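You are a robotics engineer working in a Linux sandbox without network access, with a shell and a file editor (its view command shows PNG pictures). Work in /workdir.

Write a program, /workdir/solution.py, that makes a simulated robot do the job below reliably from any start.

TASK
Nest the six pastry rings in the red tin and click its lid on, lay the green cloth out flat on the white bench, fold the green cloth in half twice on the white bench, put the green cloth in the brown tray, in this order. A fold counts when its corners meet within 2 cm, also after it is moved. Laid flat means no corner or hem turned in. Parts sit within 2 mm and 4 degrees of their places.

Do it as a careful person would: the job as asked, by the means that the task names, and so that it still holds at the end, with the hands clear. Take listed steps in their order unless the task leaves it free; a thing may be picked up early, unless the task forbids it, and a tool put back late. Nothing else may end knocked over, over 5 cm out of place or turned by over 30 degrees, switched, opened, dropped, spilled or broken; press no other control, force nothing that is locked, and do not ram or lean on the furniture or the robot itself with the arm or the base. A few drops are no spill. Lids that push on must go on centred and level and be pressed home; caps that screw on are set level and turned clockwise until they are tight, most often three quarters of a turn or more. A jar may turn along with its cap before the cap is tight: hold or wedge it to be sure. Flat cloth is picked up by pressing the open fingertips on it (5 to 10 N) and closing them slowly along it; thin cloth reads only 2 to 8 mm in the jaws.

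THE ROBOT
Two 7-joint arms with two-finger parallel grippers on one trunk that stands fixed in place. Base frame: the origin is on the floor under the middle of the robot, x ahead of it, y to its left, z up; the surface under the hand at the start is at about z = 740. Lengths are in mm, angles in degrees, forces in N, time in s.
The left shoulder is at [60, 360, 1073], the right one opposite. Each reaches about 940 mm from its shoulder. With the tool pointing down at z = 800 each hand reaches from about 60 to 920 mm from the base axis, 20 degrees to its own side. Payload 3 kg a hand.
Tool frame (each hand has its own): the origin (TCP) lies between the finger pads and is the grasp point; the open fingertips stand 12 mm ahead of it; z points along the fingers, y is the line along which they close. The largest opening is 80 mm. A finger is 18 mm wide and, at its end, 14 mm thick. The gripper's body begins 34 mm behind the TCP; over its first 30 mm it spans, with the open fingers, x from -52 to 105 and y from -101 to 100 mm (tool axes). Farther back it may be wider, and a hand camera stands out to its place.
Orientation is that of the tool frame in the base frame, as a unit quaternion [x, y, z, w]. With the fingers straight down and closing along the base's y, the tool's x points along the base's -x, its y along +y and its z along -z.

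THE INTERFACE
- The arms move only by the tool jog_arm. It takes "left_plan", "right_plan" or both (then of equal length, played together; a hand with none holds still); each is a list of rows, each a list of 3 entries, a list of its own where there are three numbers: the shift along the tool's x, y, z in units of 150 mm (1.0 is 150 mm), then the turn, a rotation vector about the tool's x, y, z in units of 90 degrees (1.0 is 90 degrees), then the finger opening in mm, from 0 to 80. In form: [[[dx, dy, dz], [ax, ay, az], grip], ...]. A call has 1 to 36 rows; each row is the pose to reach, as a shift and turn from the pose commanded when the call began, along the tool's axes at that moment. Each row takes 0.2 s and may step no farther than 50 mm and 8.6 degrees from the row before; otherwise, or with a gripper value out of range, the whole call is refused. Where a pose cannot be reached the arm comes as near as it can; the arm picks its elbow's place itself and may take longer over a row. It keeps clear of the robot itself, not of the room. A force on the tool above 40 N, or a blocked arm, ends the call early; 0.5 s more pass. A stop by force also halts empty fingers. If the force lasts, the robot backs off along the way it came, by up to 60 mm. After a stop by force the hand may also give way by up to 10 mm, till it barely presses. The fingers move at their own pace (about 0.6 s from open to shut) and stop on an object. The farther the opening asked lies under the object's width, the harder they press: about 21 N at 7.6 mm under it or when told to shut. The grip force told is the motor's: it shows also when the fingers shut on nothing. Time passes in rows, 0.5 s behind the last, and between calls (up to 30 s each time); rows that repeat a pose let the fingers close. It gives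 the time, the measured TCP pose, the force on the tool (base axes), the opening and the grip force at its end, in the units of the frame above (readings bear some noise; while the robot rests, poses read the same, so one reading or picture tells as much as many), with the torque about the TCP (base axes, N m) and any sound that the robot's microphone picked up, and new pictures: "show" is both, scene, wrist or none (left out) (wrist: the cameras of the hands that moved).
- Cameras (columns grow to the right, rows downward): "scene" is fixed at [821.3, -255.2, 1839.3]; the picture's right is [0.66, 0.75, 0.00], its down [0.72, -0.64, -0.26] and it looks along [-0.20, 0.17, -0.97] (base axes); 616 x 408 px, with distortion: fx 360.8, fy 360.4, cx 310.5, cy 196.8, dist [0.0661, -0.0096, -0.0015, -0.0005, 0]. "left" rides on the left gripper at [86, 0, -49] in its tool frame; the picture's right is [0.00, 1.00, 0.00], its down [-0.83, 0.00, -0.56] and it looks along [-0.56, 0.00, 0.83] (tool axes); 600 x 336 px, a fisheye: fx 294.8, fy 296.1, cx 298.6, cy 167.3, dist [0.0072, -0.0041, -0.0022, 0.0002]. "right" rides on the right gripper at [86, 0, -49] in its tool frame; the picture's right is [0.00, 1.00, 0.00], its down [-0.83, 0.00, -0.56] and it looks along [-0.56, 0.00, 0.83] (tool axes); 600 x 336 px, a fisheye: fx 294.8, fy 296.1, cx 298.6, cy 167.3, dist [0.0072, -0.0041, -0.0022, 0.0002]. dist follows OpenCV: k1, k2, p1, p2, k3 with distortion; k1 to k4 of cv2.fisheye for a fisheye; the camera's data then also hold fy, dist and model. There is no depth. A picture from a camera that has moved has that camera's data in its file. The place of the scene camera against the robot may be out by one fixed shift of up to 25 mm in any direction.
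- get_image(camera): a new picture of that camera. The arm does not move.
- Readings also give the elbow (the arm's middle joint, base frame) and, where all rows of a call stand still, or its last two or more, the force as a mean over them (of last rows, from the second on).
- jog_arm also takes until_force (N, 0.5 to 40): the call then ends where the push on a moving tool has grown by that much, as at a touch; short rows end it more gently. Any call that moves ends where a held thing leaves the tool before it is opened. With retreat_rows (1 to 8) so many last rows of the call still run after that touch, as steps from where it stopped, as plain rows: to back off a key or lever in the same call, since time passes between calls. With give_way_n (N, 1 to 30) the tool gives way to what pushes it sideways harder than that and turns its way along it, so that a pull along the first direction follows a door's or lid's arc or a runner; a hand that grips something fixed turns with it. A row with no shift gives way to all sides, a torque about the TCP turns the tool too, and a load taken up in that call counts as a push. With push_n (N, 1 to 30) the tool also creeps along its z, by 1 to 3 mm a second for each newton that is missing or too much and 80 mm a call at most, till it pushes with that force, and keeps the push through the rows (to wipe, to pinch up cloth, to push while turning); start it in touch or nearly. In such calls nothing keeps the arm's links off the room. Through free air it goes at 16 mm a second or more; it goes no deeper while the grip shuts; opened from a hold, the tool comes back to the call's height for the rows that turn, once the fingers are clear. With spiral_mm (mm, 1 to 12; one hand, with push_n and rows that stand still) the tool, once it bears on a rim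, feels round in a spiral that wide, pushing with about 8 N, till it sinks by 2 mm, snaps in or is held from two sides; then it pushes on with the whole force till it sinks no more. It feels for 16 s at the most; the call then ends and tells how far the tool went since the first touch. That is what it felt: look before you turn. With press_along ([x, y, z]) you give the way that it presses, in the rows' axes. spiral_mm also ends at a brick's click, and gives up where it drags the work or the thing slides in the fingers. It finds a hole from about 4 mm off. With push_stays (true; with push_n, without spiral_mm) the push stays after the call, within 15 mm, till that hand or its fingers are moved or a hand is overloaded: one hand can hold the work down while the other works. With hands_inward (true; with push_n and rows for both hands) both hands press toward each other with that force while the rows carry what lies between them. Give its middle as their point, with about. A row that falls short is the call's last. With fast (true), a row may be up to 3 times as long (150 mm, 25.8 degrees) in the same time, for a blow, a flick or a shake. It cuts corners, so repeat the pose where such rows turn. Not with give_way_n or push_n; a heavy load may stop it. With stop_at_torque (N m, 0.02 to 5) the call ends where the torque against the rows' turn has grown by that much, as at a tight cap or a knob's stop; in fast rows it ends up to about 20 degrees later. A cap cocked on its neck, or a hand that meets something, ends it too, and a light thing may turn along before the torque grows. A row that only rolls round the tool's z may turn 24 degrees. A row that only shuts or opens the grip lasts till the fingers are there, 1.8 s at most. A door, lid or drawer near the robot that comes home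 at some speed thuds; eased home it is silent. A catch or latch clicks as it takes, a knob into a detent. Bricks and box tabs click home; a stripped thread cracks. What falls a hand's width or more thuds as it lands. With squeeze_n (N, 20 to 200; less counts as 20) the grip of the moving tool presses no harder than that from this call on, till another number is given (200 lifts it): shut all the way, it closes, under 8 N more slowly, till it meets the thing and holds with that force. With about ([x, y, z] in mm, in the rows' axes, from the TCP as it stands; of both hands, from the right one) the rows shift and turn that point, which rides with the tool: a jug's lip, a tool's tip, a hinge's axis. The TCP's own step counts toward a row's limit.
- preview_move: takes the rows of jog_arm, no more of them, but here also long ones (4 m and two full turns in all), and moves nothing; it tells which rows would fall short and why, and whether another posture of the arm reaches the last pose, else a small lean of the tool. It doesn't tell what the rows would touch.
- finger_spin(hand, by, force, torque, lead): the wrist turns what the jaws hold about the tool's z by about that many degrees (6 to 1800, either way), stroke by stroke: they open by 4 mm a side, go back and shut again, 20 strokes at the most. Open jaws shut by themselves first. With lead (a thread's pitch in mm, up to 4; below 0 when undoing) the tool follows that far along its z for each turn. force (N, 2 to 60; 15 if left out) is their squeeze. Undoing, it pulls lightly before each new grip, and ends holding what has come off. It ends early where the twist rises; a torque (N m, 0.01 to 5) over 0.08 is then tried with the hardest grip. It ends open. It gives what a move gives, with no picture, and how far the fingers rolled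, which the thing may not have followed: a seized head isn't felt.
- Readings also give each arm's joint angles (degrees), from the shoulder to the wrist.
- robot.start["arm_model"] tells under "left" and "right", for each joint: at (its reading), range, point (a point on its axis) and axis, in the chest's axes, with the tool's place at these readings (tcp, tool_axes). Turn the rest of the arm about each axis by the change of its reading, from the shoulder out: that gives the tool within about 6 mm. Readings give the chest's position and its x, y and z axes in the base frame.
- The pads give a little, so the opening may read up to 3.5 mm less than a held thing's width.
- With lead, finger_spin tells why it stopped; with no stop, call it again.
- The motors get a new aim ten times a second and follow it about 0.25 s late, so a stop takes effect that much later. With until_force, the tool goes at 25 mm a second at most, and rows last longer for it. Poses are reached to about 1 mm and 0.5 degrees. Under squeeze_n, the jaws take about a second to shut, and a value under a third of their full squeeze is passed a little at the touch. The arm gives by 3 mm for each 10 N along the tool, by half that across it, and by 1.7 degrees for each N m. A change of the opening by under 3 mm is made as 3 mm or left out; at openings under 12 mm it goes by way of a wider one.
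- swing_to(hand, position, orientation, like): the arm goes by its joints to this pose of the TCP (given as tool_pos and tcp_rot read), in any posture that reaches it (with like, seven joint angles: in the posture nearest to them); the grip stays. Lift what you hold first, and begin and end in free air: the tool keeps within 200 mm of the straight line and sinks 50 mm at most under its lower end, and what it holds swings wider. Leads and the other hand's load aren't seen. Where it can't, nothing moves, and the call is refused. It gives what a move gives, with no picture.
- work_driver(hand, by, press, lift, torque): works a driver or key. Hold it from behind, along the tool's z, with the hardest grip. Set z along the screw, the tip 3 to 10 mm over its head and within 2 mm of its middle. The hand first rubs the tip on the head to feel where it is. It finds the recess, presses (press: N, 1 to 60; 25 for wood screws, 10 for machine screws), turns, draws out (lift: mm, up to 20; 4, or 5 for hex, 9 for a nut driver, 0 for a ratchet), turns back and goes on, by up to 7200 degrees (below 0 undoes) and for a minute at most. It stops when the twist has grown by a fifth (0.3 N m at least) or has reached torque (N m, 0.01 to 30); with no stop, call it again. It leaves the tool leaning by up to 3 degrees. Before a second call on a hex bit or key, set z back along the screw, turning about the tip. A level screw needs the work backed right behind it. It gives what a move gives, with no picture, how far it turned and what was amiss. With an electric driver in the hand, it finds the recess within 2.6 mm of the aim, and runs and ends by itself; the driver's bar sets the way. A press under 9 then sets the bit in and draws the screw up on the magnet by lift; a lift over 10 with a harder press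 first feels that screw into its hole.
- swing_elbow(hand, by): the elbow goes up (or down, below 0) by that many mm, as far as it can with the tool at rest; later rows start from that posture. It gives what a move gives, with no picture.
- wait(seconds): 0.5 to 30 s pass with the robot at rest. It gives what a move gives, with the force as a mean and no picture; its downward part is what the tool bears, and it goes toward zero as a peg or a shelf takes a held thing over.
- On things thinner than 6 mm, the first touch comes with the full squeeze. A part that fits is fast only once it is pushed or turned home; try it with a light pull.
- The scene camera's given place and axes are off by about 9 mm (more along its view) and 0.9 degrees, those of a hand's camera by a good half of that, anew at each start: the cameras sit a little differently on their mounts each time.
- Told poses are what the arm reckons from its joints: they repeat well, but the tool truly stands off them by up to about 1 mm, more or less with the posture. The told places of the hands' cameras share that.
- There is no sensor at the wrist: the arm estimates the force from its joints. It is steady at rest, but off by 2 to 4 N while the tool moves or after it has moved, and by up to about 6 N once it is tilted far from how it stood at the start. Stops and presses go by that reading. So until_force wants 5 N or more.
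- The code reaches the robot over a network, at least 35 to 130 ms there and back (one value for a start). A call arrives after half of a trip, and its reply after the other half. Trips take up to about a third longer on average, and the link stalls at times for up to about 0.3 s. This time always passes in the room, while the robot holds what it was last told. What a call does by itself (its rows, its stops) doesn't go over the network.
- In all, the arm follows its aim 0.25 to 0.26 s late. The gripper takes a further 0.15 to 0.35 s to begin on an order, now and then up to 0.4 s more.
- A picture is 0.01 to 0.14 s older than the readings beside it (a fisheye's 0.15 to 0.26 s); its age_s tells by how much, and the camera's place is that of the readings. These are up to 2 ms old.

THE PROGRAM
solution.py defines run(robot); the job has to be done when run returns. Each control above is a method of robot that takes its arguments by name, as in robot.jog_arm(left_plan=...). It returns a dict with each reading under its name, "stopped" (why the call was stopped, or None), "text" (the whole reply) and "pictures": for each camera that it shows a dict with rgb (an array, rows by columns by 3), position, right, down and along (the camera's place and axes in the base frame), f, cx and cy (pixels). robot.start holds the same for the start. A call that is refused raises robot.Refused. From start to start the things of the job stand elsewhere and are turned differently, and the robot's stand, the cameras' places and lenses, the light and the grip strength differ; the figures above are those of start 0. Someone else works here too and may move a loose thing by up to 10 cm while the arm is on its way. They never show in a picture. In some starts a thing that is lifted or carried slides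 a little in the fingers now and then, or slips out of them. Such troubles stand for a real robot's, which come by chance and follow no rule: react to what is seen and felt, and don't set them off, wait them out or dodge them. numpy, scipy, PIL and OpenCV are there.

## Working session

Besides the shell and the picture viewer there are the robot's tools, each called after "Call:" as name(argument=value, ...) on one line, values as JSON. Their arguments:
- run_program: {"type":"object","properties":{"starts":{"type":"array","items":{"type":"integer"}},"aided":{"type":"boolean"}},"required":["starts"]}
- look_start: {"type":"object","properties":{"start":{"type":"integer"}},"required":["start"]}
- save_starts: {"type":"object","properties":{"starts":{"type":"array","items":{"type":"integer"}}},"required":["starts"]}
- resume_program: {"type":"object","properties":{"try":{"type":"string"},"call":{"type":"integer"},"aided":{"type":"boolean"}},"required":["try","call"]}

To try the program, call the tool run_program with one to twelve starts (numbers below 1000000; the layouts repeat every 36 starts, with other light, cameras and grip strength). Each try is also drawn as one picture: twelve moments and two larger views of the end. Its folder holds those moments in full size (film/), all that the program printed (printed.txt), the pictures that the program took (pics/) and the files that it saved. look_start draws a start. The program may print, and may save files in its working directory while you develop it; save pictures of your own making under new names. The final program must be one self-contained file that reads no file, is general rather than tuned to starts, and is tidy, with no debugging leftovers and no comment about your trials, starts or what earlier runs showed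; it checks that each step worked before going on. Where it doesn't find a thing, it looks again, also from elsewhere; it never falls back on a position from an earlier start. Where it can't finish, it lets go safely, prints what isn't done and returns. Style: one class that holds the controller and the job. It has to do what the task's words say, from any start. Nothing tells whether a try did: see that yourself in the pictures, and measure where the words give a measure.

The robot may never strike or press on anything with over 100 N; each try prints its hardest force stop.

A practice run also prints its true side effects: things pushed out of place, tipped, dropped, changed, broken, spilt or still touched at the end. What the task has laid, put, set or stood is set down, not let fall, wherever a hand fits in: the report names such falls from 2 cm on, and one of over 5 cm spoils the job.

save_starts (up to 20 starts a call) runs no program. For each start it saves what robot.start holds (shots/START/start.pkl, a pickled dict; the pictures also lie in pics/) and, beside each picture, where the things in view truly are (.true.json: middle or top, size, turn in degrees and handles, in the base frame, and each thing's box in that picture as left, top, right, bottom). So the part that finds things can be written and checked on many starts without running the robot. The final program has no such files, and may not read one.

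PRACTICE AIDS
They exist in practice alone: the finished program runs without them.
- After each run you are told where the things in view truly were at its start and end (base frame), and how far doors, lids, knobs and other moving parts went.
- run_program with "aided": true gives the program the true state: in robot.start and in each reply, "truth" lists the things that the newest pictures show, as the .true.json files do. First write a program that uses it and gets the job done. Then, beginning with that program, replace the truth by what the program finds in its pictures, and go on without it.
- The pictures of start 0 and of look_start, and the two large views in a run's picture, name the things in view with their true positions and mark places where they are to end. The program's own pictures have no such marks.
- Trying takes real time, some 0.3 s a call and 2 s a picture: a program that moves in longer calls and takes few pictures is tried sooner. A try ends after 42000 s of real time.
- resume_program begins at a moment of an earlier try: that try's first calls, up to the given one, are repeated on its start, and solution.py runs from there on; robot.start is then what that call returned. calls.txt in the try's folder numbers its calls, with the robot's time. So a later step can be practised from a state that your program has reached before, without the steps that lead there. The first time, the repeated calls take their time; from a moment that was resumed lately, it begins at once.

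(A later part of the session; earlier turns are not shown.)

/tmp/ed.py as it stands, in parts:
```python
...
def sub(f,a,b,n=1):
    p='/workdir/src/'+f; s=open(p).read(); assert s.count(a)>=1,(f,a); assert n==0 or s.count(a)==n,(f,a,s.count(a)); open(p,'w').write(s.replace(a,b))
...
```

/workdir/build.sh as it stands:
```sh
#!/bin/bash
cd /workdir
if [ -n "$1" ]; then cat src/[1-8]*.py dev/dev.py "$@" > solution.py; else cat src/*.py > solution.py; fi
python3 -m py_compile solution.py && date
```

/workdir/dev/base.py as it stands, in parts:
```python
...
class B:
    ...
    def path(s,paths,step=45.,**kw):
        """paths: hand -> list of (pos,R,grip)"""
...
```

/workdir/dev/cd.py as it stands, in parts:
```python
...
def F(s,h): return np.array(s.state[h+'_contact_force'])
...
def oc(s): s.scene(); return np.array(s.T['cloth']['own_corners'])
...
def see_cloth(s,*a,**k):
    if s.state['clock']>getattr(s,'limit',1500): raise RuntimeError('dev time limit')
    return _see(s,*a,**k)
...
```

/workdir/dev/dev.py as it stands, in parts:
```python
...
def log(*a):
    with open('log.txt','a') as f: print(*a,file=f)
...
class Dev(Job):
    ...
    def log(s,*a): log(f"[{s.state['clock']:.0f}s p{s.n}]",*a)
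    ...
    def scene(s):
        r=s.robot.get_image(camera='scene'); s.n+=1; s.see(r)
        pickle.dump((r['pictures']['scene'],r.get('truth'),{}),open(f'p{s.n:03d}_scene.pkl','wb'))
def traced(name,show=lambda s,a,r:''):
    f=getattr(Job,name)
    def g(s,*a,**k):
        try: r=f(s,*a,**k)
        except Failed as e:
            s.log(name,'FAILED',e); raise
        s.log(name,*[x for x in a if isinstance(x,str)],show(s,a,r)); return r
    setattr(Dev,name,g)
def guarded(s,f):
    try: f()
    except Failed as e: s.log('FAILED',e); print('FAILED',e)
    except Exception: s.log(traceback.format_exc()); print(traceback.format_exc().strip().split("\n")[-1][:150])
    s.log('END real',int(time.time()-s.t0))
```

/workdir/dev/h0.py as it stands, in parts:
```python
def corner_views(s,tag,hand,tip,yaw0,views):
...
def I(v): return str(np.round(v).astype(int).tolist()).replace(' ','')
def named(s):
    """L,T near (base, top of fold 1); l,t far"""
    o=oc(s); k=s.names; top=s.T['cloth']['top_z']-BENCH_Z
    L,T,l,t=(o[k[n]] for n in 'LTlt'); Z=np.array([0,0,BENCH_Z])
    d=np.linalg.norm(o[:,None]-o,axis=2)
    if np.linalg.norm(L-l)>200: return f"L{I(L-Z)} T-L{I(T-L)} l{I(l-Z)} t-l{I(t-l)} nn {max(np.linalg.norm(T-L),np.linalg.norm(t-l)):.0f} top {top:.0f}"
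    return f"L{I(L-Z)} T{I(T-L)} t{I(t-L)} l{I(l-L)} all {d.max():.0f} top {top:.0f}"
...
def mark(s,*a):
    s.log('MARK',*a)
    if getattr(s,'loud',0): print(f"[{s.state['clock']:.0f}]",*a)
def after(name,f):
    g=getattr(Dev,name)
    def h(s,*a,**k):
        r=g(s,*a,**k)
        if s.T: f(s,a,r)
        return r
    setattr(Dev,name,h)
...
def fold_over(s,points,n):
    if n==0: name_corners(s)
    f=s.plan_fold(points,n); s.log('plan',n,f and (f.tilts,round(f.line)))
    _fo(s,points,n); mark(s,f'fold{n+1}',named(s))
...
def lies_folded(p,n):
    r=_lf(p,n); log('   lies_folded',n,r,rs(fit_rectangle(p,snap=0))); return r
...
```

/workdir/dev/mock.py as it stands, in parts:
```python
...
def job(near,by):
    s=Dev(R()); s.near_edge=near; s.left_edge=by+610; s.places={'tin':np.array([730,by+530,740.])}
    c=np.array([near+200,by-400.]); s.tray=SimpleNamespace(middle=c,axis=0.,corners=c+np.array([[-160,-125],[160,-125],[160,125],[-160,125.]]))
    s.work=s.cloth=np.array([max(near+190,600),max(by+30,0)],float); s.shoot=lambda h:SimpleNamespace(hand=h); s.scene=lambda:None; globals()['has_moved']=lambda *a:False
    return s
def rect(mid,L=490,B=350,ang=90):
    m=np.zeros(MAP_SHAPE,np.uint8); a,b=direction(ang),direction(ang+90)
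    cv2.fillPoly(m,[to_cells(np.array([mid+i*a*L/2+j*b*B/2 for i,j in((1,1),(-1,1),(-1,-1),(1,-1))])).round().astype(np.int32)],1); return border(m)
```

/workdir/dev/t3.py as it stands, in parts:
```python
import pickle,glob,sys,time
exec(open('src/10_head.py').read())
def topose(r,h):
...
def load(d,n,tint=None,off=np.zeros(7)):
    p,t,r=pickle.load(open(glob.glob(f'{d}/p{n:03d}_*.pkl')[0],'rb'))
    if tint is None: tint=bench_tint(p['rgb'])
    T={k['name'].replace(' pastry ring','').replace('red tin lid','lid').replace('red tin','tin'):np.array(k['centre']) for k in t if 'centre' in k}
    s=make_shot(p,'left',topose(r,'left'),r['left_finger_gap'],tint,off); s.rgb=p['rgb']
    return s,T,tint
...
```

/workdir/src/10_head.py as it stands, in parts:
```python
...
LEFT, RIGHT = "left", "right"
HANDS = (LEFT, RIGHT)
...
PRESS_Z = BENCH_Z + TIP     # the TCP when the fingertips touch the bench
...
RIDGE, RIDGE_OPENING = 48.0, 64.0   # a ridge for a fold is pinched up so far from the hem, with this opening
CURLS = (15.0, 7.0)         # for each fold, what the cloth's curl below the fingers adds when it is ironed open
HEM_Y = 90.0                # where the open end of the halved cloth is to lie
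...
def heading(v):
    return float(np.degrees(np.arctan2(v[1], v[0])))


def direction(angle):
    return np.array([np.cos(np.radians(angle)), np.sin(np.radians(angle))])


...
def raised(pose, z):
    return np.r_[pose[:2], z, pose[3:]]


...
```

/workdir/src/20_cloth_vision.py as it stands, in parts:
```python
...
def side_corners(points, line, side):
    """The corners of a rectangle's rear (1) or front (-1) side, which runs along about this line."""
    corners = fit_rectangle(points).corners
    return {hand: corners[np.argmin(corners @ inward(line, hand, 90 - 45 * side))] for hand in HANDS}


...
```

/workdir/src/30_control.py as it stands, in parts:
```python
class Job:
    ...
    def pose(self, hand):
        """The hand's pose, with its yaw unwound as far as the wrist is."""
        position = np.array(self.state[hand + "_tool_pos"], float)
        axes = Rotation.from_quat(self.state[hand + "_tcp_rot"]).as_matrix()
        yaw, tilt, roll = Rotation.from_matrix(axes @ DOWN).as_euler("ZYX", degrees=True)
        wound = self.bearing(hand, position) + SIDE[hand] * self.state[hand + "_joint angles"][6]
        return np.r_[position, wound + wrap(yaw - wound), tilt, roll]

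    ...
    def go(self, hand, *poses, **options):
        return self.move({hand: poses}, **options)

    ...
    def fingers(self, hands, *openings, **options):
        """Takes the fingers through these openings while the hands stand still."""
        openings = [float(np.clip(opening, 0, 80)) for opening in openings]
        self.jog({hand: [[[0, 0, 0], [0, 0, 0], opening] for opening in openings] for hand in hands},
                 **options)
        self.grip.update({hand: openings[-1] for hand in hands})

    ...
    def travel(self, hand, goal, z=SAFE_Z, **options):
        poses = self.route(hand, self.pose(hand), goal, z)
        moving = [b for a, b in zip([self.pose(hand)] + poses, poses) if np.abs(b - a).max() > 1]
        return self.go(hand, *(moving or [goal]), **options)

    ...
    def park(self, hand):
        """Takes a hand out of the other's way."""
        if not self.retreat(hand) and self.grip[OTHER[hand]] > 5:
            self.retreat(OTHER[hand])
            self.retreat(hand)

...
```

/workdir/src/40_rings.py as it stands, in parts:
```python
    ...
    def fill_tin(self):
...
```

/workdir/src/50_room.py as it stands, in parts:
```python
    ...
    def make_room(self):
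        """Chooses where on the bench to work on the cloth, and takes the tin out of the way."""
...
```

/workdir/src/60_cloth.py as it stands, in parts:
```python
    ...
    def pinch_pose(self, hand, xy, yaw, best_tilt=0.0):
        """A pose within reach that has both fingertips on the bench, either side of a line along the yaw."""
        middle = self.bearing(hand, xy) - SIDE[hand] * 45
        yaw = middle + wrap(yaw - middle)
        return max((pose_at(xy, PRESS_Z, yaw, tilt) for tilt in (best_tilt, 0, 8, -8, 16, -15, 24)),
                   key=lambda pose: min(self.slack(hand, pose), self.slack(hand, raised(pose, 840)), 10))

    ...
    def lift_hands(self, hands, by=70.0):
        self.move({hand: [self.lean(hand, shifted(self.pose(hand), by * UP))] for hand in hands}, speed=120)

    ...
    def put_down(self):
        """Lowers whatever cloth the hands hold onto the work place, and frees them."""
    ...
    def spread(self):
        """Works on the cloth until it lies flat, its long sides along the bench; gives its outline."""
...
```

View /workdir/view/a.png

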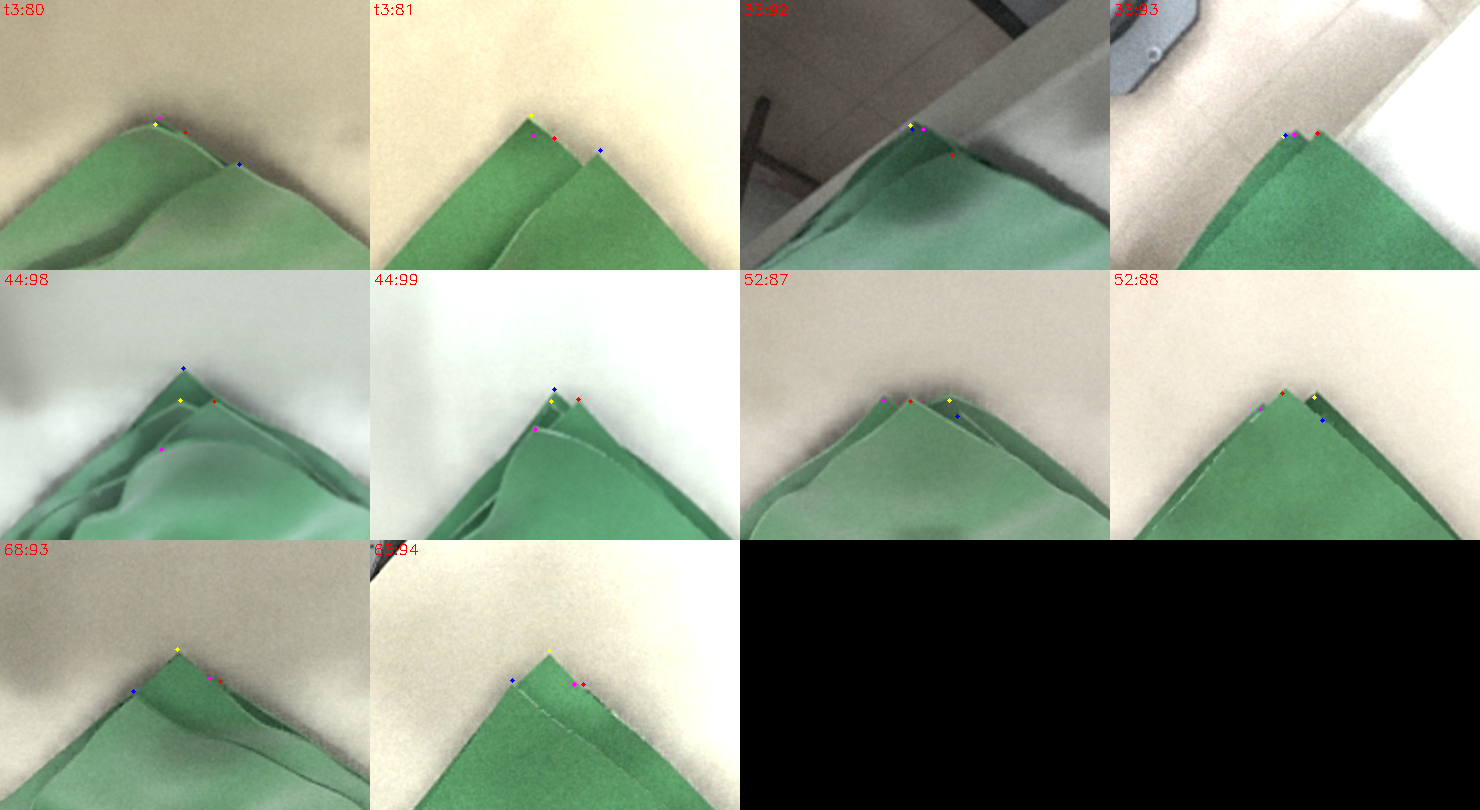

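```bash
cd /workdir; cat src/40_rings.py
```

```text
    # ------------------------------------------------------------ finding the tin and its rings

    def survey(self, names):
        """Looks over the bench until these things are found; returns the pictures."""
        views = [((420, 280), 380, 0), ((700, 280), 380, 0), ((560, 130), 330, -85),
                 ((560, 420), 330, -85), ((800, 100), 260, 0), ((800, 430), 260, 0),
                 ((330, 100), 260, 0), ((330, 430), 260, 0), ((560, -150), 330, -30)]
        self.park(RIGHT)
        shots, found = [], {name: [] for name in ROUND}
        for xy, height, yaw in views:
            shots.append(self.look_from(LEFT, self.view_pose(LEFT, np.array(xy), height, yaw)))
            for name in {*names, "lid"}:
                found[name] += [fit for fit in detect_round(shots[-1], name)
                                if fit.match > (0.5 if name == "tin" else 0.62)]
            best = {name: best_supported(found[name]) for name in ROUND}
            if best["lid"] is not None:         # the lid's wall looks like the tin's band
                best["tin"] = best_supported(
                    [fit for fit in found["tin"] if np.linalg.norm(fit.foot - best["lid"].foot) > 45])
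            if all(best[name] is not None for name in names) and len(shots) >= 2:
                break
        for name in names:
            if best[name] is None:
                raise Failed(f"the {label(name)} is not found")
            self.places[name] = best[name].foot
        return shots

    def calibrate(self, shots):
        """Finds how the hand cameras sit on their mounts, from views of the rings all round."""
        rings = np.array([self.places[name][:2] for name in RINGS])
        middle = (rings.mean(axis=0) + [560, 280]) / 2
        shots.append(self.look_from(LEFT, self.view_pose(LEFT, middle, 270, self.bearing(LEFT, middle) + 80)))
        near = min(rings[1:], key=lambda xy: np.linalg.norm(xy - [560, 280]))
        for twist in (85, -5, -95, -185):
            shots.append(self.look_from(LEFT, pose_at(near, 824, self.bearing(LEFT, near) + twist), z=824))
        shots.append(self.look_from(LEFT, self.view_pose(LEFT, middle, 270, self.bearing(LEFT, middle) - 175)))
        self.park(LEFT)
        near = min(rings, key=lambda xy: np.linalg.norm(xy - [480, -50]))
        for twist, xy, height in ((0, (middle + near) / 2, 330), (0, near, 150), (90, near, 150),
                                  (-80, near, 190)):
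            shots.append(self.look_from(RIGHT, self.view_pose(RIGHT, xy, height, self.bearing(RIGHT, xy) + twist)))
        self.park(RIGHT)
        mounts, self.places = adjust_mounts(shots, self.places, self.mount)
        self.mount.update(mounts)
        green = sum(map_of(shot, colour_mask(shot, "cloth") * (1 - colour_mask(shot, "teal")) * shot.visible,
                           BENCH_Z + 25) for shot in shots[:2])
        green = cv2.morphologyEx((green > 0.5).astype(np.uint8), cv2.MORPH_OPEN, disc(9))
        self.pile = to_bench(np.argwhere(green[::6, ::6])[:, ::-1] * 6)
        self.near_edge = bench_edge(shots[:2], rings.mean(axis=0), direction(180))[0]
        self.left_edge = bench_edge(shots[:2], rings.mean(axis=0), direction(90))[1]

    def locate(self, shot, name):
        """Updates a thing's place from a close picture; gives how far off it was, or None."""
        known = self.places[name]
        fit = fit_round(shot, name, known)
        if fit.match < 0.6 or np.linalg.norm(fit.foot - known) > 6:
            rival = {"tin": "lid", "lid": "tin"}.get(name)
            fits = [fit for fit in [fit] + detect_round(shot, name)
                    if fit.match >= 0.6 and np.linalg.norm(fit.foot - known) < 130
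                    and (rival is None or np.linalg.norm(fit.foot - self.places[rival]) > 40)]
            if not fits:
                return None
            fit = max(fits, key=lambda fit: fit.match * fit.count)
        self.places[name] = fit.foot - (self.tin_bias * sight(shot, fit.foot) if name == "tin" else 0)
        return float(np.linalg.norm(self.places[name] - known))

    def look_at_tin(self):
        """Two close pictures of the tin from different sides; updates its place."""
        for _ in range(4):
            hand = self.tin_hand()
            self.park(OTHER[hand])
            tin, here = self.places["tin"], self.pose(hand)
            views = [view for tilt in TILTS for twist in range(-180, 91, 15) for view in close_views(
                pose_at(tin, tin[2] + 36, self.bearing(hand, tin) + SIDE[hand] * twist, tilt))
                if self.slack(hand, view) > 5]
            sides = [heading(tin - view[:3] - tool_axes(view) @ CAMERA) for view in views]

            def effort(pair):
                a, b = (views[i] for i in pair)
                return (abs(a[3] - here[3]) / 2 + abs(a[3] - b[3]) + 4 * (a[4] + b[4])
                        + 5 * max(0, 88 - abs(wrap(sides[pair[0]] - sides[pair[1]]))))

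            shots = []
            for index in min(np.ndindex(len(views), len(views)), key=effort):
                near = np.linalg.norm(self.pose(hand)[:2] - tin[:2]) < 130
                shots.append(self.look_from(hand, views[index], z=0 if near else 840))
                off = self.locate(shots[-1], "tin")
                if off is None:
                    self.find_again("tin")
                if off is None or off > 15:
                    break
            else:
                fits = [fit_round(shot, "tin", self.places["tin"]).foot for shot in shots]
                self.places["tin"], bias = cross_bearings(shots, fits)
                self.tin_bias = float(np.clip((self.tin_bias + bias) / 2 if self.tin_bias else bias, -2, 2))
                return shots
        raise Failed("the tin is not where it was seen")

    def notice_moves(self, shot, skip):
        """Notes the other loose things that a picture shows elsewhere; tells whether any is."""
        moved = False
        for name in set(self.places) - {skip, "tin", *self.nested}:
            fits = [fit for fit in detect_round(shot, name) if fit.match > 0.8 and fit.count > 40]
            if fits and 12 < np.linalg.norm(fits[0].foot - self.places[name]) < 130:
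                self.places[name], moved = fits[0].foot, True
        return moved

    # ------------------------------------------------------------ planning grasps

    def obstacles(self, skip):
        """Rows of x, y, radius and top of what stands on the bench."""
        rows = []
        for name, foot in self.places.items():
            if name not in skip and name not in self.nested:
                rows.append([*foot[:2], ROUND[name][1], BENCH_Z + (34 if name == "tin" else 31)])
                if name == "lid":
                    rows.append([*foot[:2], KNOB / 2, BENCH_Z + KNOB_TOP])
        return np.reshape(rows, (-1, 4))

    def clearance(self, pose, opening, skip):
        """The least distance of the hand's parts from the things round about."""
        fingers = [[x, side * (opening / 2 + y), z] for x in (-9, 9) for side in (-1, 1)
                   for y, z in ((0, TIP), (14, TIP), (20, -4), (30, -18))]
        body = [[x, y, -34] for x in (-52, -20, 20, 60, 105) for y in range(-100, 101, 25)]
        points = pose[:3] + np.array(fingers + body) @ tool_axes(pose).T
        things = np.vstack([self.obstacles(skip),
                            np.c_[self.pile, np.tile([-8, BENCH_Z + 40], (len(self.pile), 1))]])
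        level = np.linalg.norm(points[:, None, :2] - things[:, :2], axis=2) - things[:, 2]
        return float(np.maximum(level, 2 * (points[:, None, 2] - things[:, 3])).min(initial=100))

    def best_grasp(self, hand, name, foot, tilt):
        """The cost and pose of the best grasp, with this tilt, of a thing whose foot is there."""
        options = [(np.inf, None)]
        skip = (name, "tin") if foot[2] > BENCH_Z else (name,)
        for twist in range(-180, 91, 15):
            yaw = self.bearing(hand, foot) + SIDE[hand] * twist
            pose = pose_at(foot, foot[2] + hold_height(name) + (tilt / 10 if name in RINGS else 0), yaw, tilt)
            slack = min(self.slack(hand, pose), self.slack(hand, shifted(pose, 60 * UP)),
                        self.slack(hand, self.close_view(hand, pose)))
            room = self.clearance(pose, width(name) + 12, skip) if slack > 0 else 0
            if room > 2:
                cost = abs(twist) / 30 + tilt / 3 + max(0, 16 - room) + max(0, 25 - slack) / 3
                options.append((cost, pose))
        return min(options, key=lambda option: option[0])

    def close_view(self, hand, grasp):
        """The close view of a grasp's place that is easier to reach."""
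        return min(close_views(grasp),
                   key=lambda pose: abs(np.linalg.norm(pose[:2] - self.shoulder[hand][:2]) - 550))

    def seat(self, name):
        return self.places["tin"] + UP * (LID_SEAT if name == "lid" else TIN_FLOOR)

    def plan_transfer(self, name):
        """The hand and grasp for a thing, and where it goes: onto the tin or, failing that, nearer."""
        for target, hands in ((self.seat(name), [self.tin_hand()]), (self.free_spot(name), HANDS)):
            plans = []
            for hand in hands:
                for tilt in TILTS:
                    pick, place = (self.best_grasp(hand, name, foot, tilt) for foot in (self.places[name], target))
                    plans.append(SimpleNamespace(cost=pick[0] + place[0], hand=hand, pick=pick[1],
                                                 place=place[1], final=target[2] > BENCH_Z))
            plan = min(plans, key=lambda plan: plan.cost)
            if np.isfinite(plan.cost):
                return plan
        raise Failed(f"no hand can grasp the {label(name)}")

    def tin_hand(self):
        """The left hand if it can work at the tin, else the right."""
        able = any(self.best_grasp(LEFT, "lid", self.seat("lid"), tilt)[1] is not None for tilt in TILTS)
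        return LEFT if able else RIGHT

    def free_spot(self, name):
        """A place in easy reach of both hands that is as far from the things as can be."""
        things = np.vstack([self.obstacles((name,))[:, :2], self.pile])
        middle = np.mean([foot[:2] for foot in self.places.values()], axis=0)
        spots = [middle + [dx, dy] for dx in range(-100, 101, 20) for dy in range(-160, 121, 20)]

        def merit(xy):
            reaches = [np.linalg.norm(xy - self.shoulder[hand][:2]) for hand in HANDS]
            return (min(np.linalg.norm(things - xy, axis=1).min(), 120) - abs(reaches[0] - 540) / 5
                    - max(0, reaches[1] - 760) / 3)

        return np.r_[max(spots, key=merit), BENCH_Z]

    # ------------------------------------------------------------ moving the rings and the lid

    def pick_up(self, name):
        """Takes a ring or the lid; gives the plan for it."""
        for _ in range(5):
            plan = self.plan_transfer(name)
            hand, pick = plan.hand, plan.pick
            self.park(OTHER[hand])
            self.grip[hand] = min(width(name) + 12, 80.0)
            shot = self.look_from(hand, self.close_view(hand, pick), z=840)
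            off = self.locate(shot, name)
            if off is None:
                self.find_again(name)
            elif not self.notice_moves(shot, name) and off < 8:
                break
        else:
            raise Failed(f"the {label(name)} is not where it was seen")
        pick[:2] = self.places[name][:2]
        self.go(hand, shifted(pick, 45 * UP), shifted(pick, 22 * UP), speed=150)
        self.grasp(hand, name, pick, self.places[name])
        return plan

    def grasp(self, hand, name, pose, foot):
        """Goes down to a pose and grips the thing whose foot is there."""
        if self.go(hand, shifted(pose, -self.off_centre[hand] * tool_axes(pose)[:, 1]), until_force=8):
            self.fingers([hand], 0)
        if self.grip[hand] or abs(self.gap(hand) - width(name) + 0.5) > 3.5:
            self.release(hand)
            raise Failed(f"the grasp of the {label(name)} missed")
        pose = self.pose(hand)
        self.load[hand] = name
        self.hold = (foot - pose[:3]) @ tool_axes(pose)
        self.hold[1] = self.off_centre[hand]

    def carry(self, hand, goal):
        """Carries the held thing to a pose, no higher than the things on the way call for."""
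        name, start = self.load[hand], self.pose(hand)
        route = self.route(hand, start, goal, goal[2])
        track = np.array([a[:2] + (b[:2] - a[:2]) * t for a, b in zip(route, route[1:])
                          for t in np.linspace(0, 1, 25)])
        things = np.vstack([self.obstacles((name,)),
                            np.c_[self.pile, np.tile([0, BENCH_Z + 70], (len(self.pile), 1))]])
        distance = np.linalg.norm(track[:, None] - things[:, :2], axis=2).min(axis=0) - things[:, 2]
        top = things[distance < ROUND[name][1] + 15, 3].max(initial=BENCH_Z + 34)
        z = top + 9 + hold_height(name)
        if start[2] < z - 3:
            self.go(hand, raised(start, z), speed=120, dwell=1)
        if not self.state["stopped"]:
            self.travel(hand, goal, z, speed=170, dwell=3)
        if abs(self.gap(hand) - width(name) + 0.5) > 4 or self.state["stopped"]:
            raise Failed(f"the {label(name)} slipped")

    def held(self, shot, name):
        """The fit of the thing in the fingers: as it was taken, unless it is clearly seen to have slid."""
        axes = tool_axes(shot.pose)
        foot = shot.pose[:3] + axes @ self.hold
        fit = fit_round(shot, name, foot, reaches=(8, 4, 2))
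        slid = max((fit_round(shot, name, foot - UP * sunk, np.eye(3), hinges=[axes[:, 1]], reaches=(14, 6, 2))
                    for sunk in (0, 6)), key=lambda fit: fit.match)
        if fit.match < np.clip(slid.match - 0.12, 0.55, 0.75) or np.linalg.norm(fit.foot - foot) > 3:
            return slid
        aside = (fit.foot - foot) @ axes[:, 1]
        self.off_centre[shot.hand] = self.hold[1] + 0.7 * aside
        fit.foot += (foot + aside * axes[:, 1] - fit.foot) / 2
        return fit

    def aim(self, hand, place):
        """Brings the held thing over the tin; gives the pose at which it would sit in its seat."""
        name = self.load[hand]
        for _ in range(5):
            place[:2] = self.places["tin"][:2]
            self.carry(hand, self.close_view(hand, place))
            shot = self.shoot(hand)
            fit = self.held(shot, name)
            if fit.match < 0.55 or fit.axis[2] < np.cos(np.radians(4.5)):
                raise Failed(f"the {label(name)} has shifted in the fingers")
            hide_round(shot, name, fit.foot, fit.axis)
            off = self.locate(shot, "tin")
            if off is None:
                raise Failed("the tin is not where it was seen")
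            if off < 4:
                return np.r_[self.seat(name) + shot.pose[:3] - fit.foot, shot.pose[3:]]
        raise Failed(f"the {label(name)} could not be brought over the tin")

    def release(self, hand):
        self.fingers([hand], max(self.gap(hand) + (0 if self.grip[hand] else 11), 11))
        self.load[hand] = None
        self.go(hand, shifted(self.pose(hand), 40 * UP), speed=150)

    def set_down(self, hand, pose):
        """Sets the held thing on the bench."""
        name = self.load[hand]
        self.carry(hand, shifted(pose, 45 * UP))
        self.go(hand, shifted(pose, -6 * UP), until_force=6)
        self.places[name] = np.r_[pose[:2], BENCH_Z]
        self.release(hand)

    def lower_into_seat(self, hand, seated):
        """Lowers the held thing from clear above the rings; tells whether it went all the way."""
        lid = self.load[hand] == "lid"
        above = shifted(seated, (30 if lid else 36) * UP)
        self.go(hand, raised(above, max(above[2], self.pose(hand)[2] - 5)), speed=150)
        self.settle(hand, above)
        if self.go(hand, shifted(seated, (14 if lid else 5) * UP), until_force=6):
            self.settle(hand, shifted(seated, (14 if lid else 5) * UP))
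            self.go(hand, shifted(seated, -4 * UP), until_force=6)
        return self.pose(hand)[2] < seated[2] + (7 if lid else 3.5)

    def bring_to_tin(self, name):
        """Picks a thing up and lowers it into its seat; gives the hand, which still holds it."""
        plan = self.pick_up(name)
        if not plan.final:
            self.set_down(plan.hand, plan.place)
            plan = self.pick_up(name)
        if not (plan.final and self.lower_into_seat(plan.hand, self.aim(plan.hand, plan.place))):
            raise Failed(f"the {label(name)} did not go into its seat")
        return plan.hand

    def offset_in_tin(self, name):
        """How far a ring stands from the middle of the tin, or None if it is not seen there."""
        shots, offsets = self.look_at_tin(), []
        for shot in shots:
            tin = fit_round(shot, "tin", self.places["tin"]).foot + TIN_FLOOR * UP
            fit = max((fit_round(shot, name, tin, reaches=reaches)
                       for reaches in ((3, 2), (8, 3, 2), (30, 8, 3, 2))), key=lambda fit: fit.match)
            if fit.match >= 0.45:
                offsets.append(fit.foot - tin)
        if len(offsets) < 2:
            return np.zeros(3) if offsets else None
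        offset, bias = cross_bearings(shots, offsets, self.places["tin"])
        return offset if abs(bias) < 4 else None

    def centre_ring(self, name):
        """Shifts the outermost ring to the middle of the tin if need be; tells whether it is seen in the tin."""
        for _ in range(4):
            offset = self.offset_in_tin(name)
            if offset is None or np.linalg.norm(offset) < 0.9:
                break
            hand, foot = self.tin_hand(), self.seat(name) + offset
            grasp = min((self.best_grasp(hand, name, foot, tilt) for tilt in TILTS), key=lambda option: option[0])[1]
            self.grip[hand] = min(width(name) + 12, 80.0)
            self.travel(hand, shifted(grasp, 22 * UP), z=0)
            self.grasp(hand, name, shifted(grasp, UP), foot)
            pose = self.pose(hand)
            grasp = shifted(pose, (self.seat(name) - pose[:3] - tool_axes(pose) @ self.hold) * [1, 1, 0])
            self.settle(hand, shifted(grasp, 2.5 * UP))
            self.go(hand, shifted(grasp, -3 * UP), until_force=6)
            self.release(hand)
        return offset is not None

    def nest_ring(self, name):
        if name not in self.nested:
            self.release(self.bring_to_tin(name))
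            self.nested.append(name)
        if not self.centre_ring(name):
            self.nested.remove(name)
            raise Failed(f"the {label(name)} is not seen in the tin")

    def close_tin(self, name):
        self.snapped = False
        hand = self.bring_to_tin(name)
        for force in (20, 27, 30, 30):
            if not self.snapped:
                self.fingers([hand], *[0] * 8, push_n=force, press_along=(-UP @ tool_axes(self.pose(hand))).tolist())
        if not self.snapped:
            raise Failed("the lid did not click")
        self.release(hand)
        self.nested.append(name)

    # ------------------------------------------------------------ mishaps with the rings and the lid

    def put_aside(self, hand):
        """Frees a hand: what it holds is set down on a free spot."""
        name = self.load[hand]
        if name is not None and name not in self.nested and self.gap(hand) > width(name) - 5:
            pose = self.pose(hand)
            spot = self.free_spot(name)
            yaw = pose[3] + self.bearing(hand, spot) - self.bearing(hand, pose)
            try:
                self.set_down(hand, pose_at(spot, BENCH_Z + hold_height(name), yaw, *pose[4:]))
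            except Failed:
                pass
        if self.load[hand] is not None:
            if name not in self.nested:
                self.places[name] = np.r_[self.pose(hand)[:2], BENCH_Z]
            self.release(hand)

    def find_again(self, name):
        """Finds a thing that was dropped or moved; stands it up if it has fallen on its side."""
        hand = self.tin_hand()
        self.park(OTHER[hand])
        for height, yaw in ((260, 0), (200, -80), (360, 60)):
            xy = self.places[name][:2]
            shot = self.look_from(hand, self.view_pose(hand, xy, height, self.bearing(hand, xy) + SIDE[hand] * yaw))
            self.notice_moves(shot, name)
            fits = [fit for fit in detect_round(shot, name) if fit.match > 0.65 and (
                name != "tin" or "lid" in self.nested or np.linalg.norm(fit.foot - self.places["lid"]) > 45)]
            lying = detect_lying(shot, name) if name in RINGS else None
            if lying is not None and not (fits and fits[0].match > lying.match):
                return self.stand_up(hand, name, lying)
            if fits:
                self.places[name] = fits[0].foot
                return None
        return self.survey([name])

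    def stand_up(self, hand, name, fit):
        """Takes a ring that lies on its side and tips it onto its end."""
        radius, middle = ROUND[name][1], fit.foot + 15 * fit.axis
        yaw = self.bearing(hand, middle) + wrap(heading(fit.axis) - self.bearing(hand, middle), 180)
        self.grip[hand] = min(width(name) + 12, 80.0)
        shot = self.look_from(hand, pose_at(middle, middle[2] + 75, yaw))
        fit = detect_lying(shot, name)
        if fit is None:
            raise Failed(f"the {label(name)} has rolled away")
        middle = fit.foot + 15 * fit.axis
        self.places[name] = np.r_[middle[:2], BENCH_Z]
        pick = max((pose_at(middle + along * fit.axis, max(middle[2], BENCH_Z + 16),
                            yaw + wrap(heading(fit.axis) - yaw, 180), -12) for along in (0, 6, -6, 12, -12, 17, -17)),
                   key=lambda pose: min(self.clearance(pose, self.grip[hand], (name,)), 2))
        self.go(hand, shifted(pick, 60 * UP), shifted(pick, (radius + 16) * UP), speed=150)
        self.grasp(hand, name, pick, middle)
        spot = self.free_spot(name)
        place = pose_at(spot, BENCH_Z + 18 + radius / 2, self.bearing(hand, spot), 47)
        self.carry(hand, shifted(place, 50 * UP))
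        self.go(hand, shifted(place, -8 * UP), until_force=6)
        self.places[name] = spot
        self.release(hand)

    def take_stock(self, name):
        """After a mishap with a thing: sees to the rings in the tin, and finds the thing."""
        if name in RINGS and name not in self.nested and self.offset_in_tin(name) is not None:
            self.nested.append(name)
        if name not in self.nested:
            if self.nested:
                self.centre_ring(self.nested[-1])
            self.find_again(name)

    def fill_tin(self):
        self.calibrate(self.survey(list(ROUND)))
        self.look_at_tin()
        for name in (*RINGS, "lid"):
            for attempt in range(6):
                try:
                    if attempt:
                        self.take_stock(name)
                    (self.close_tin if name == "lid" else self.nest_ring)(name)
                    break
                except Failed:
                    for hand in HANDS:
                        self.put_aside(hand)
                    if attempt == 5:
                        raise
```

```bash
cd /workdir; ls -d runs/103* | tr '\n' ' '; python3 - <<'E'
import sys; sys.path.insert(0,'dev')
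from ed import *
sub('10_head.py','CURLS = (15.0, 7.0) ','CURLS = (12.0, 3.0) ')
E
cat > dev/k0.py <<'E'
import os
def rings_state(s):
    t=s.T.get('tin'); 
    return ' '.join(f"{n[:2]}{np.linalg.norm(np.array(s.T[n]['centre'][:2])-t['centre'][:2]):.1f}" for n in s.nested if n in s.T) if t else ''
traced('offset_in_tin',lambda s,a,r:f"{r} true {rings_state(s)}")
for _n in ('nest_ring','close_tin','take_stock','find_again','aim','grasp'): traced(_n)
after('fill_tin',lambda s,a,r:(s.scene(),mark(s,'tin',rings_state(s))))
def probe(s,xy,yaw=-90,f=10):
    s.grip[LEFT]=0.; p=s.pinch_pose(LEFT,xy,yaw,-8); s.travel(LEFT,raised(p,PRESS_Z+26),z=PRESS_Z+26)
    s.go(LEFT,raised(p,PRESS_Z+9),speed=60); s.go(LEFT,raised(p,PRESS_Z-4),speed=10,until_force=5)
    s.fingers([LEFT],*[0]*7,push_n=f); r=(round(s.pose(LEFT)[2]-PRESS_Z,1),round(F(s,LEFT)[2])); s.lift_hands([LEFT],22); return r
def inspect(s,points):
    tips=side_corners(points,90.,1); line=heading(tips[LEFT]-tips[RIGHT])
    corner_views(s,'f2',LEFT,tips[LEFT],line-135,[(0,25,815,10),(0,-12,800,85),(0,10,805,-10)])
    o=oc(s); u,v=direction(line-90),-direction(line); uv=o[:,:2]@np.array([u,v]).T; lo=uv.min(axis=0)
    if np.ptp(uv,axis=0).max()>45 or lo@np.array([u,v])[:,0]<s.near_edge+3: return
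    at=lambda a,b:(lo+[a,b])@np.array([u,v])
    r=[probe(s,at(a,b),line-180) for a,b in ((44,39),(8,39),(-4,39),(44,13),(44,1))]
    s.log('PROBES',str(r).replace(' ',''),I(uv-lo)); s.grip[LEFT]=40.; s.lift_hands([LEFT],60); mark(s,'probed',named(s))
def attempts(s,variants):
    global RIDGE,RIDGE_OPENING
    s.fill_tin(); s.make_room(); k=list(os.urandom(2))
    while s.state['clock']<s.limit-330:
        points=s.spread(); s.limit+=200; k=[k[0]+1,k[1]+1]
        for n in (0,1):
            RIDGE,RIDGE_OPENING=variants[k[n]%len(variants)]; mark(s,'variant',n,RIDGE,RIDGE_OPENING)
            try: s.fold_over(points,n)
            except Failed: s.put_down(); break
            points=s.see_cloth(); lies_folded(points,n+1)
            o=oc(s)
            if n==0 and np.sort(np.linalg.norm(o[:,None]-o,axis=2),axis=1)[:,1].max()>45: break
        else: inspect(s,points)
        s.limit-=200
E
cat > dev/k1.py <<'E'
def run(robot):
    s=Dev(robot); s.limit=1350; guarded(s,lambda:attempts(s,[(48.,64.),(35.,50.),(52.5,74.)]))
E
./build.sh dev/cd.py dev/h0.py dev/k0.py dev/k1.py; cat dev/mock.py; cat /tmp/m4.py
```

```text
runs/103_start3 runs/103_start36 runs/103_start38 runs/103_start43 runs/103_start44 runs/103_start45 runs/103_start49 runs/103_start52 runs/103_start55 runs/103_start57 runs/103_start65 runs/103_start68 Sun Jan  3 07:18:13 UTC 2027
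# crude dry run of the cloth motions: perfect arm, no pictures
import sys,types,numpy as np,pickle
src=open('/workdir/solution.py').read(); import os; os.chdir('/tmp'); exec(src)
class R:
    class Refused(Exception): pass
    def __init__(s): s.start=pickle.load(open('/workdir/shots/10/start.pkl','rb')); s.st=dict(s.start); s.short=0; s.bad=[]
    def jog_arm(s,fast=False,**k):
        st=dict(s.st); n=0
        for h in HANDS:
            rows=k.get(h+'_plan')
            if not rows: continue
            n=len(rows); assert 1<=n<=36,n
            a=np.array([[0]*6]+[[*r[0],*r[1]] for r in rows],float); d=np.diff(a,axis=0); m=3 if fast else 1
            assert np.linalg.norm(d[:,:3],axis=1).max()*150<=50*m+.01,('long row',np.linalg.norm(d[:,:3],axis=1).max()*150)
            rr=Rotation.from_rotvec(a[:,3:]*90,degrees=True); assert np.degrees((rr[:-1].inv()*rr[1:]).magnitude()).max()<=8.6*m,('turn',np.degrees((rr[:-1].inv()*rr[1:]).magnitude()))
            A=Rotation.from_quat(st[h+'_tcp_rot']); p0=np.array(st[h+'_tool_pos']); y0=Dev.me.pose(h)[3]
            for i in range(1,n+1):
                p=p0+A.apply(a[i,:3]*150); B=A*rr[i]; e=Rotation.from_matrix(B.as_matrix()@DOWN).as_euler('ZYX',degrees=True); y0+=wrap(e[0]-y0)
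                sl=Dev.me.slack(h,np.r_[p,y0,e[1:]])
                if sl<-2: s.short=min(s.short,sl); s.bad.append((round(sl),h,p.round().tolist(),round(y0),e[1:].round().tolist()))
            st[h+'_tool_pos']=p.tolist(); st[h+'_tcp_rot']=B.as_quat().tolist(); st[h+'_finger_gap']=max(rows[-1][2],2.4)
            q=list(st[h+'_joint angles']); q[6]=SIDE[h]*(y0-Dev.me.bearing(h,p)); st[h+'_joint angles']=q
        st['clock']+=n*.2+.6; st['stopped']=None; st['text']=''; s.st=st; return st
def job(near,by):
    s=Dev(R()); s.near_edge=near; s.left_edge=by+610; s.places={'tin':np.array([730,by+530,740.])}
    c=np.array([near+200,by-400.]); s.tray=SimpleNamespace(middle=c,axis=0.,corners=c+np.array([[-160,-125],[160,-125],[160,125],[-160,125.]]))
    s.work=s.cloth=np.array([max(near+190,600),max(by+30,0)],float); s.shoot=lambda h:SimpleNamespace(hand=h); s.scene=lambda:None; globals()['has_moved']=lambda *a:False
    return s
def rect(mid,L=490,B=350,ang=90):
    m=np.zeros(MAP_SHAPE,np.uint8); a,b=direction(ang),direction(ang+90)
    cv2.fillPoly(m,[to_cells(np.array([mid+i*a*L/2+j*b*B/2 for i,j in((1,1),(-1,1),(-1,-1),(1,-1))])).round().astype(np.int32)],1); return border(m)
exec(open('/workdir/dev/mock.py').read())
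corner_near=lambda shot,xy,way,reach,z=0: SimpleNamespace(tip=np.array(xy,float),square=np.array(xy,float))
def rep(s,name,f):
    t=s.state['clock']; s.robot.bad=[]
    try: r=f()
    except Failed as e: name+=' FAILED '+str(e); r=None
    print('  ',name,f"{s.state['clock']-t:.0f}s",len(s.robot.bad),min(s.robot.bad) if s.robot.bad else '')
    for h in HANDS: s.grip[h]=80.; s.park(h)
    return r
for near,by in ((220,-110),(270,40),(370,-10),(470,-10)):
  for dx,ang in ((0,90),(20,84),(20,96)):
    s=job(near,by); pts=rect(s.work+[dx,0],ang=ang); f=s.plan_fold(pts,0); print(near,by,dx,ang,f and f.tilts)
    rep(s,'fold1',lambda:s.fold_over(pts,0))
    x=s.work[0]+dx; y=HEM_Y-118-.8*max(0,x-600); p=rect(np.array([x,y]),352,232,ang-90); rep(s,f'fold2 {s.plan_fold(p,1).tilts}',lambda:s.fold_over(p,1))
    p=rect(np.array([x-176+85,y]),232,170,ang); rep(s,f'draw {lies_folded(p,2)}',lambda:(setattr(s.tray,'middle',p.mean(axis=0)+3.4*closed_corner(ang)),setattr(s.tray,'axis',float(ang)),s.draw_in(p)))
```

```bash
cd /workdir; cat > /tmp/m5.py <<'E'
exec(open('/workdir/dev/mock.py').read())
for near,by in ((220,-110),(470,-10)):
    s=job(near,by); x=s.work[0]; y=HEM_Y-118
    s.shoot=lambda h:SimpleNamespace(hand=h,n=1)
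    for h in HANDS: s.park(h)
    p=rect(np.array([x-176+85,y]),232,170,90)
    s.T['cloth']=dict(own_corners=[[x-176+i,88-i,744] for i in range(4)],top_z=760); s.names=dict(L=0,T=1,l=2,t=3)
    t=s.state['clock']; inspect(s,p); print(s.state['clock']-t,len(s.robot.bad),s.robot.bad[:2])
E
rm -f /tmp/log.txt; python3 /tmp/m5.py; tail -4 /tmp/log.txt; python3 - <<'E'
import json
for t in json.load(open('/workdir/shots/10/pics/000_scene.true.json')) if False else []: print(t)
import glob; f=glob.glob('/workdir/shots/10/**/*scene*true.json',recursive=True)[0]; d=json.load(open(f)); 
for t in (d if isinstance(d,list) else d['things']): print(t['name'],list(t))
E
```

```text
45.6 0 []
45.6 0 []
[49s p0]   ! 
[49s p0] PROBES [(np.float64(-4.0),0),(np.float64(-4.0),0),(np.float64(-4.0),0),(np.float64(-4.0),0),(np.float64(-4.0),0)] [[0,0],[1,1],[2,2],[3,3]]
[50s p0]   ! 
[50s p0] MARK probed L[484,88,4] T[1,-1,0] t[3,-3,0] l[2,-2,0] all 4 top 20
red tin ['name', 'centre', 'size', 'yaw', 'tilt', 'foot_top_z', 'box']
purple pastry ring ['name', 'centre', 'size', 'yaw', 'tilt', 'foot_top_z', 'box']
green pastry ring ['name', 'centre', 'size', 'yaw', 'tilt', 'foot_top_z', 'box']
yellow pastry ring ['name', 'centre', 'size', 'yaw', 'tilt', 'foot_top_z', 'box']
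orange pastry ring ['name', 'centre', 'size', 'yaw', 'tilt', 'foot_top_z', 'box']
pink pastry ring ['name', 'centre', 'size', 'yaw', 'tilt', 'foot_top_z', 'box']
teal pastry ring ['name', 'centre', 'size', 'yaw', 'tilt', 'foot_top_z', 'box']
red tin lid ['name', 'centre', 'size', 'yaw', 'tilt', 'foot_top_z', 'box']
green cloth ['name', 'centre', 'corners', 'top_z', 'own_corners', 'lies_open', 'box']
white bench ['name', 'top', 'size', 'yaw']
shift tray ['name', 'top', 'size', 'yaw']
```

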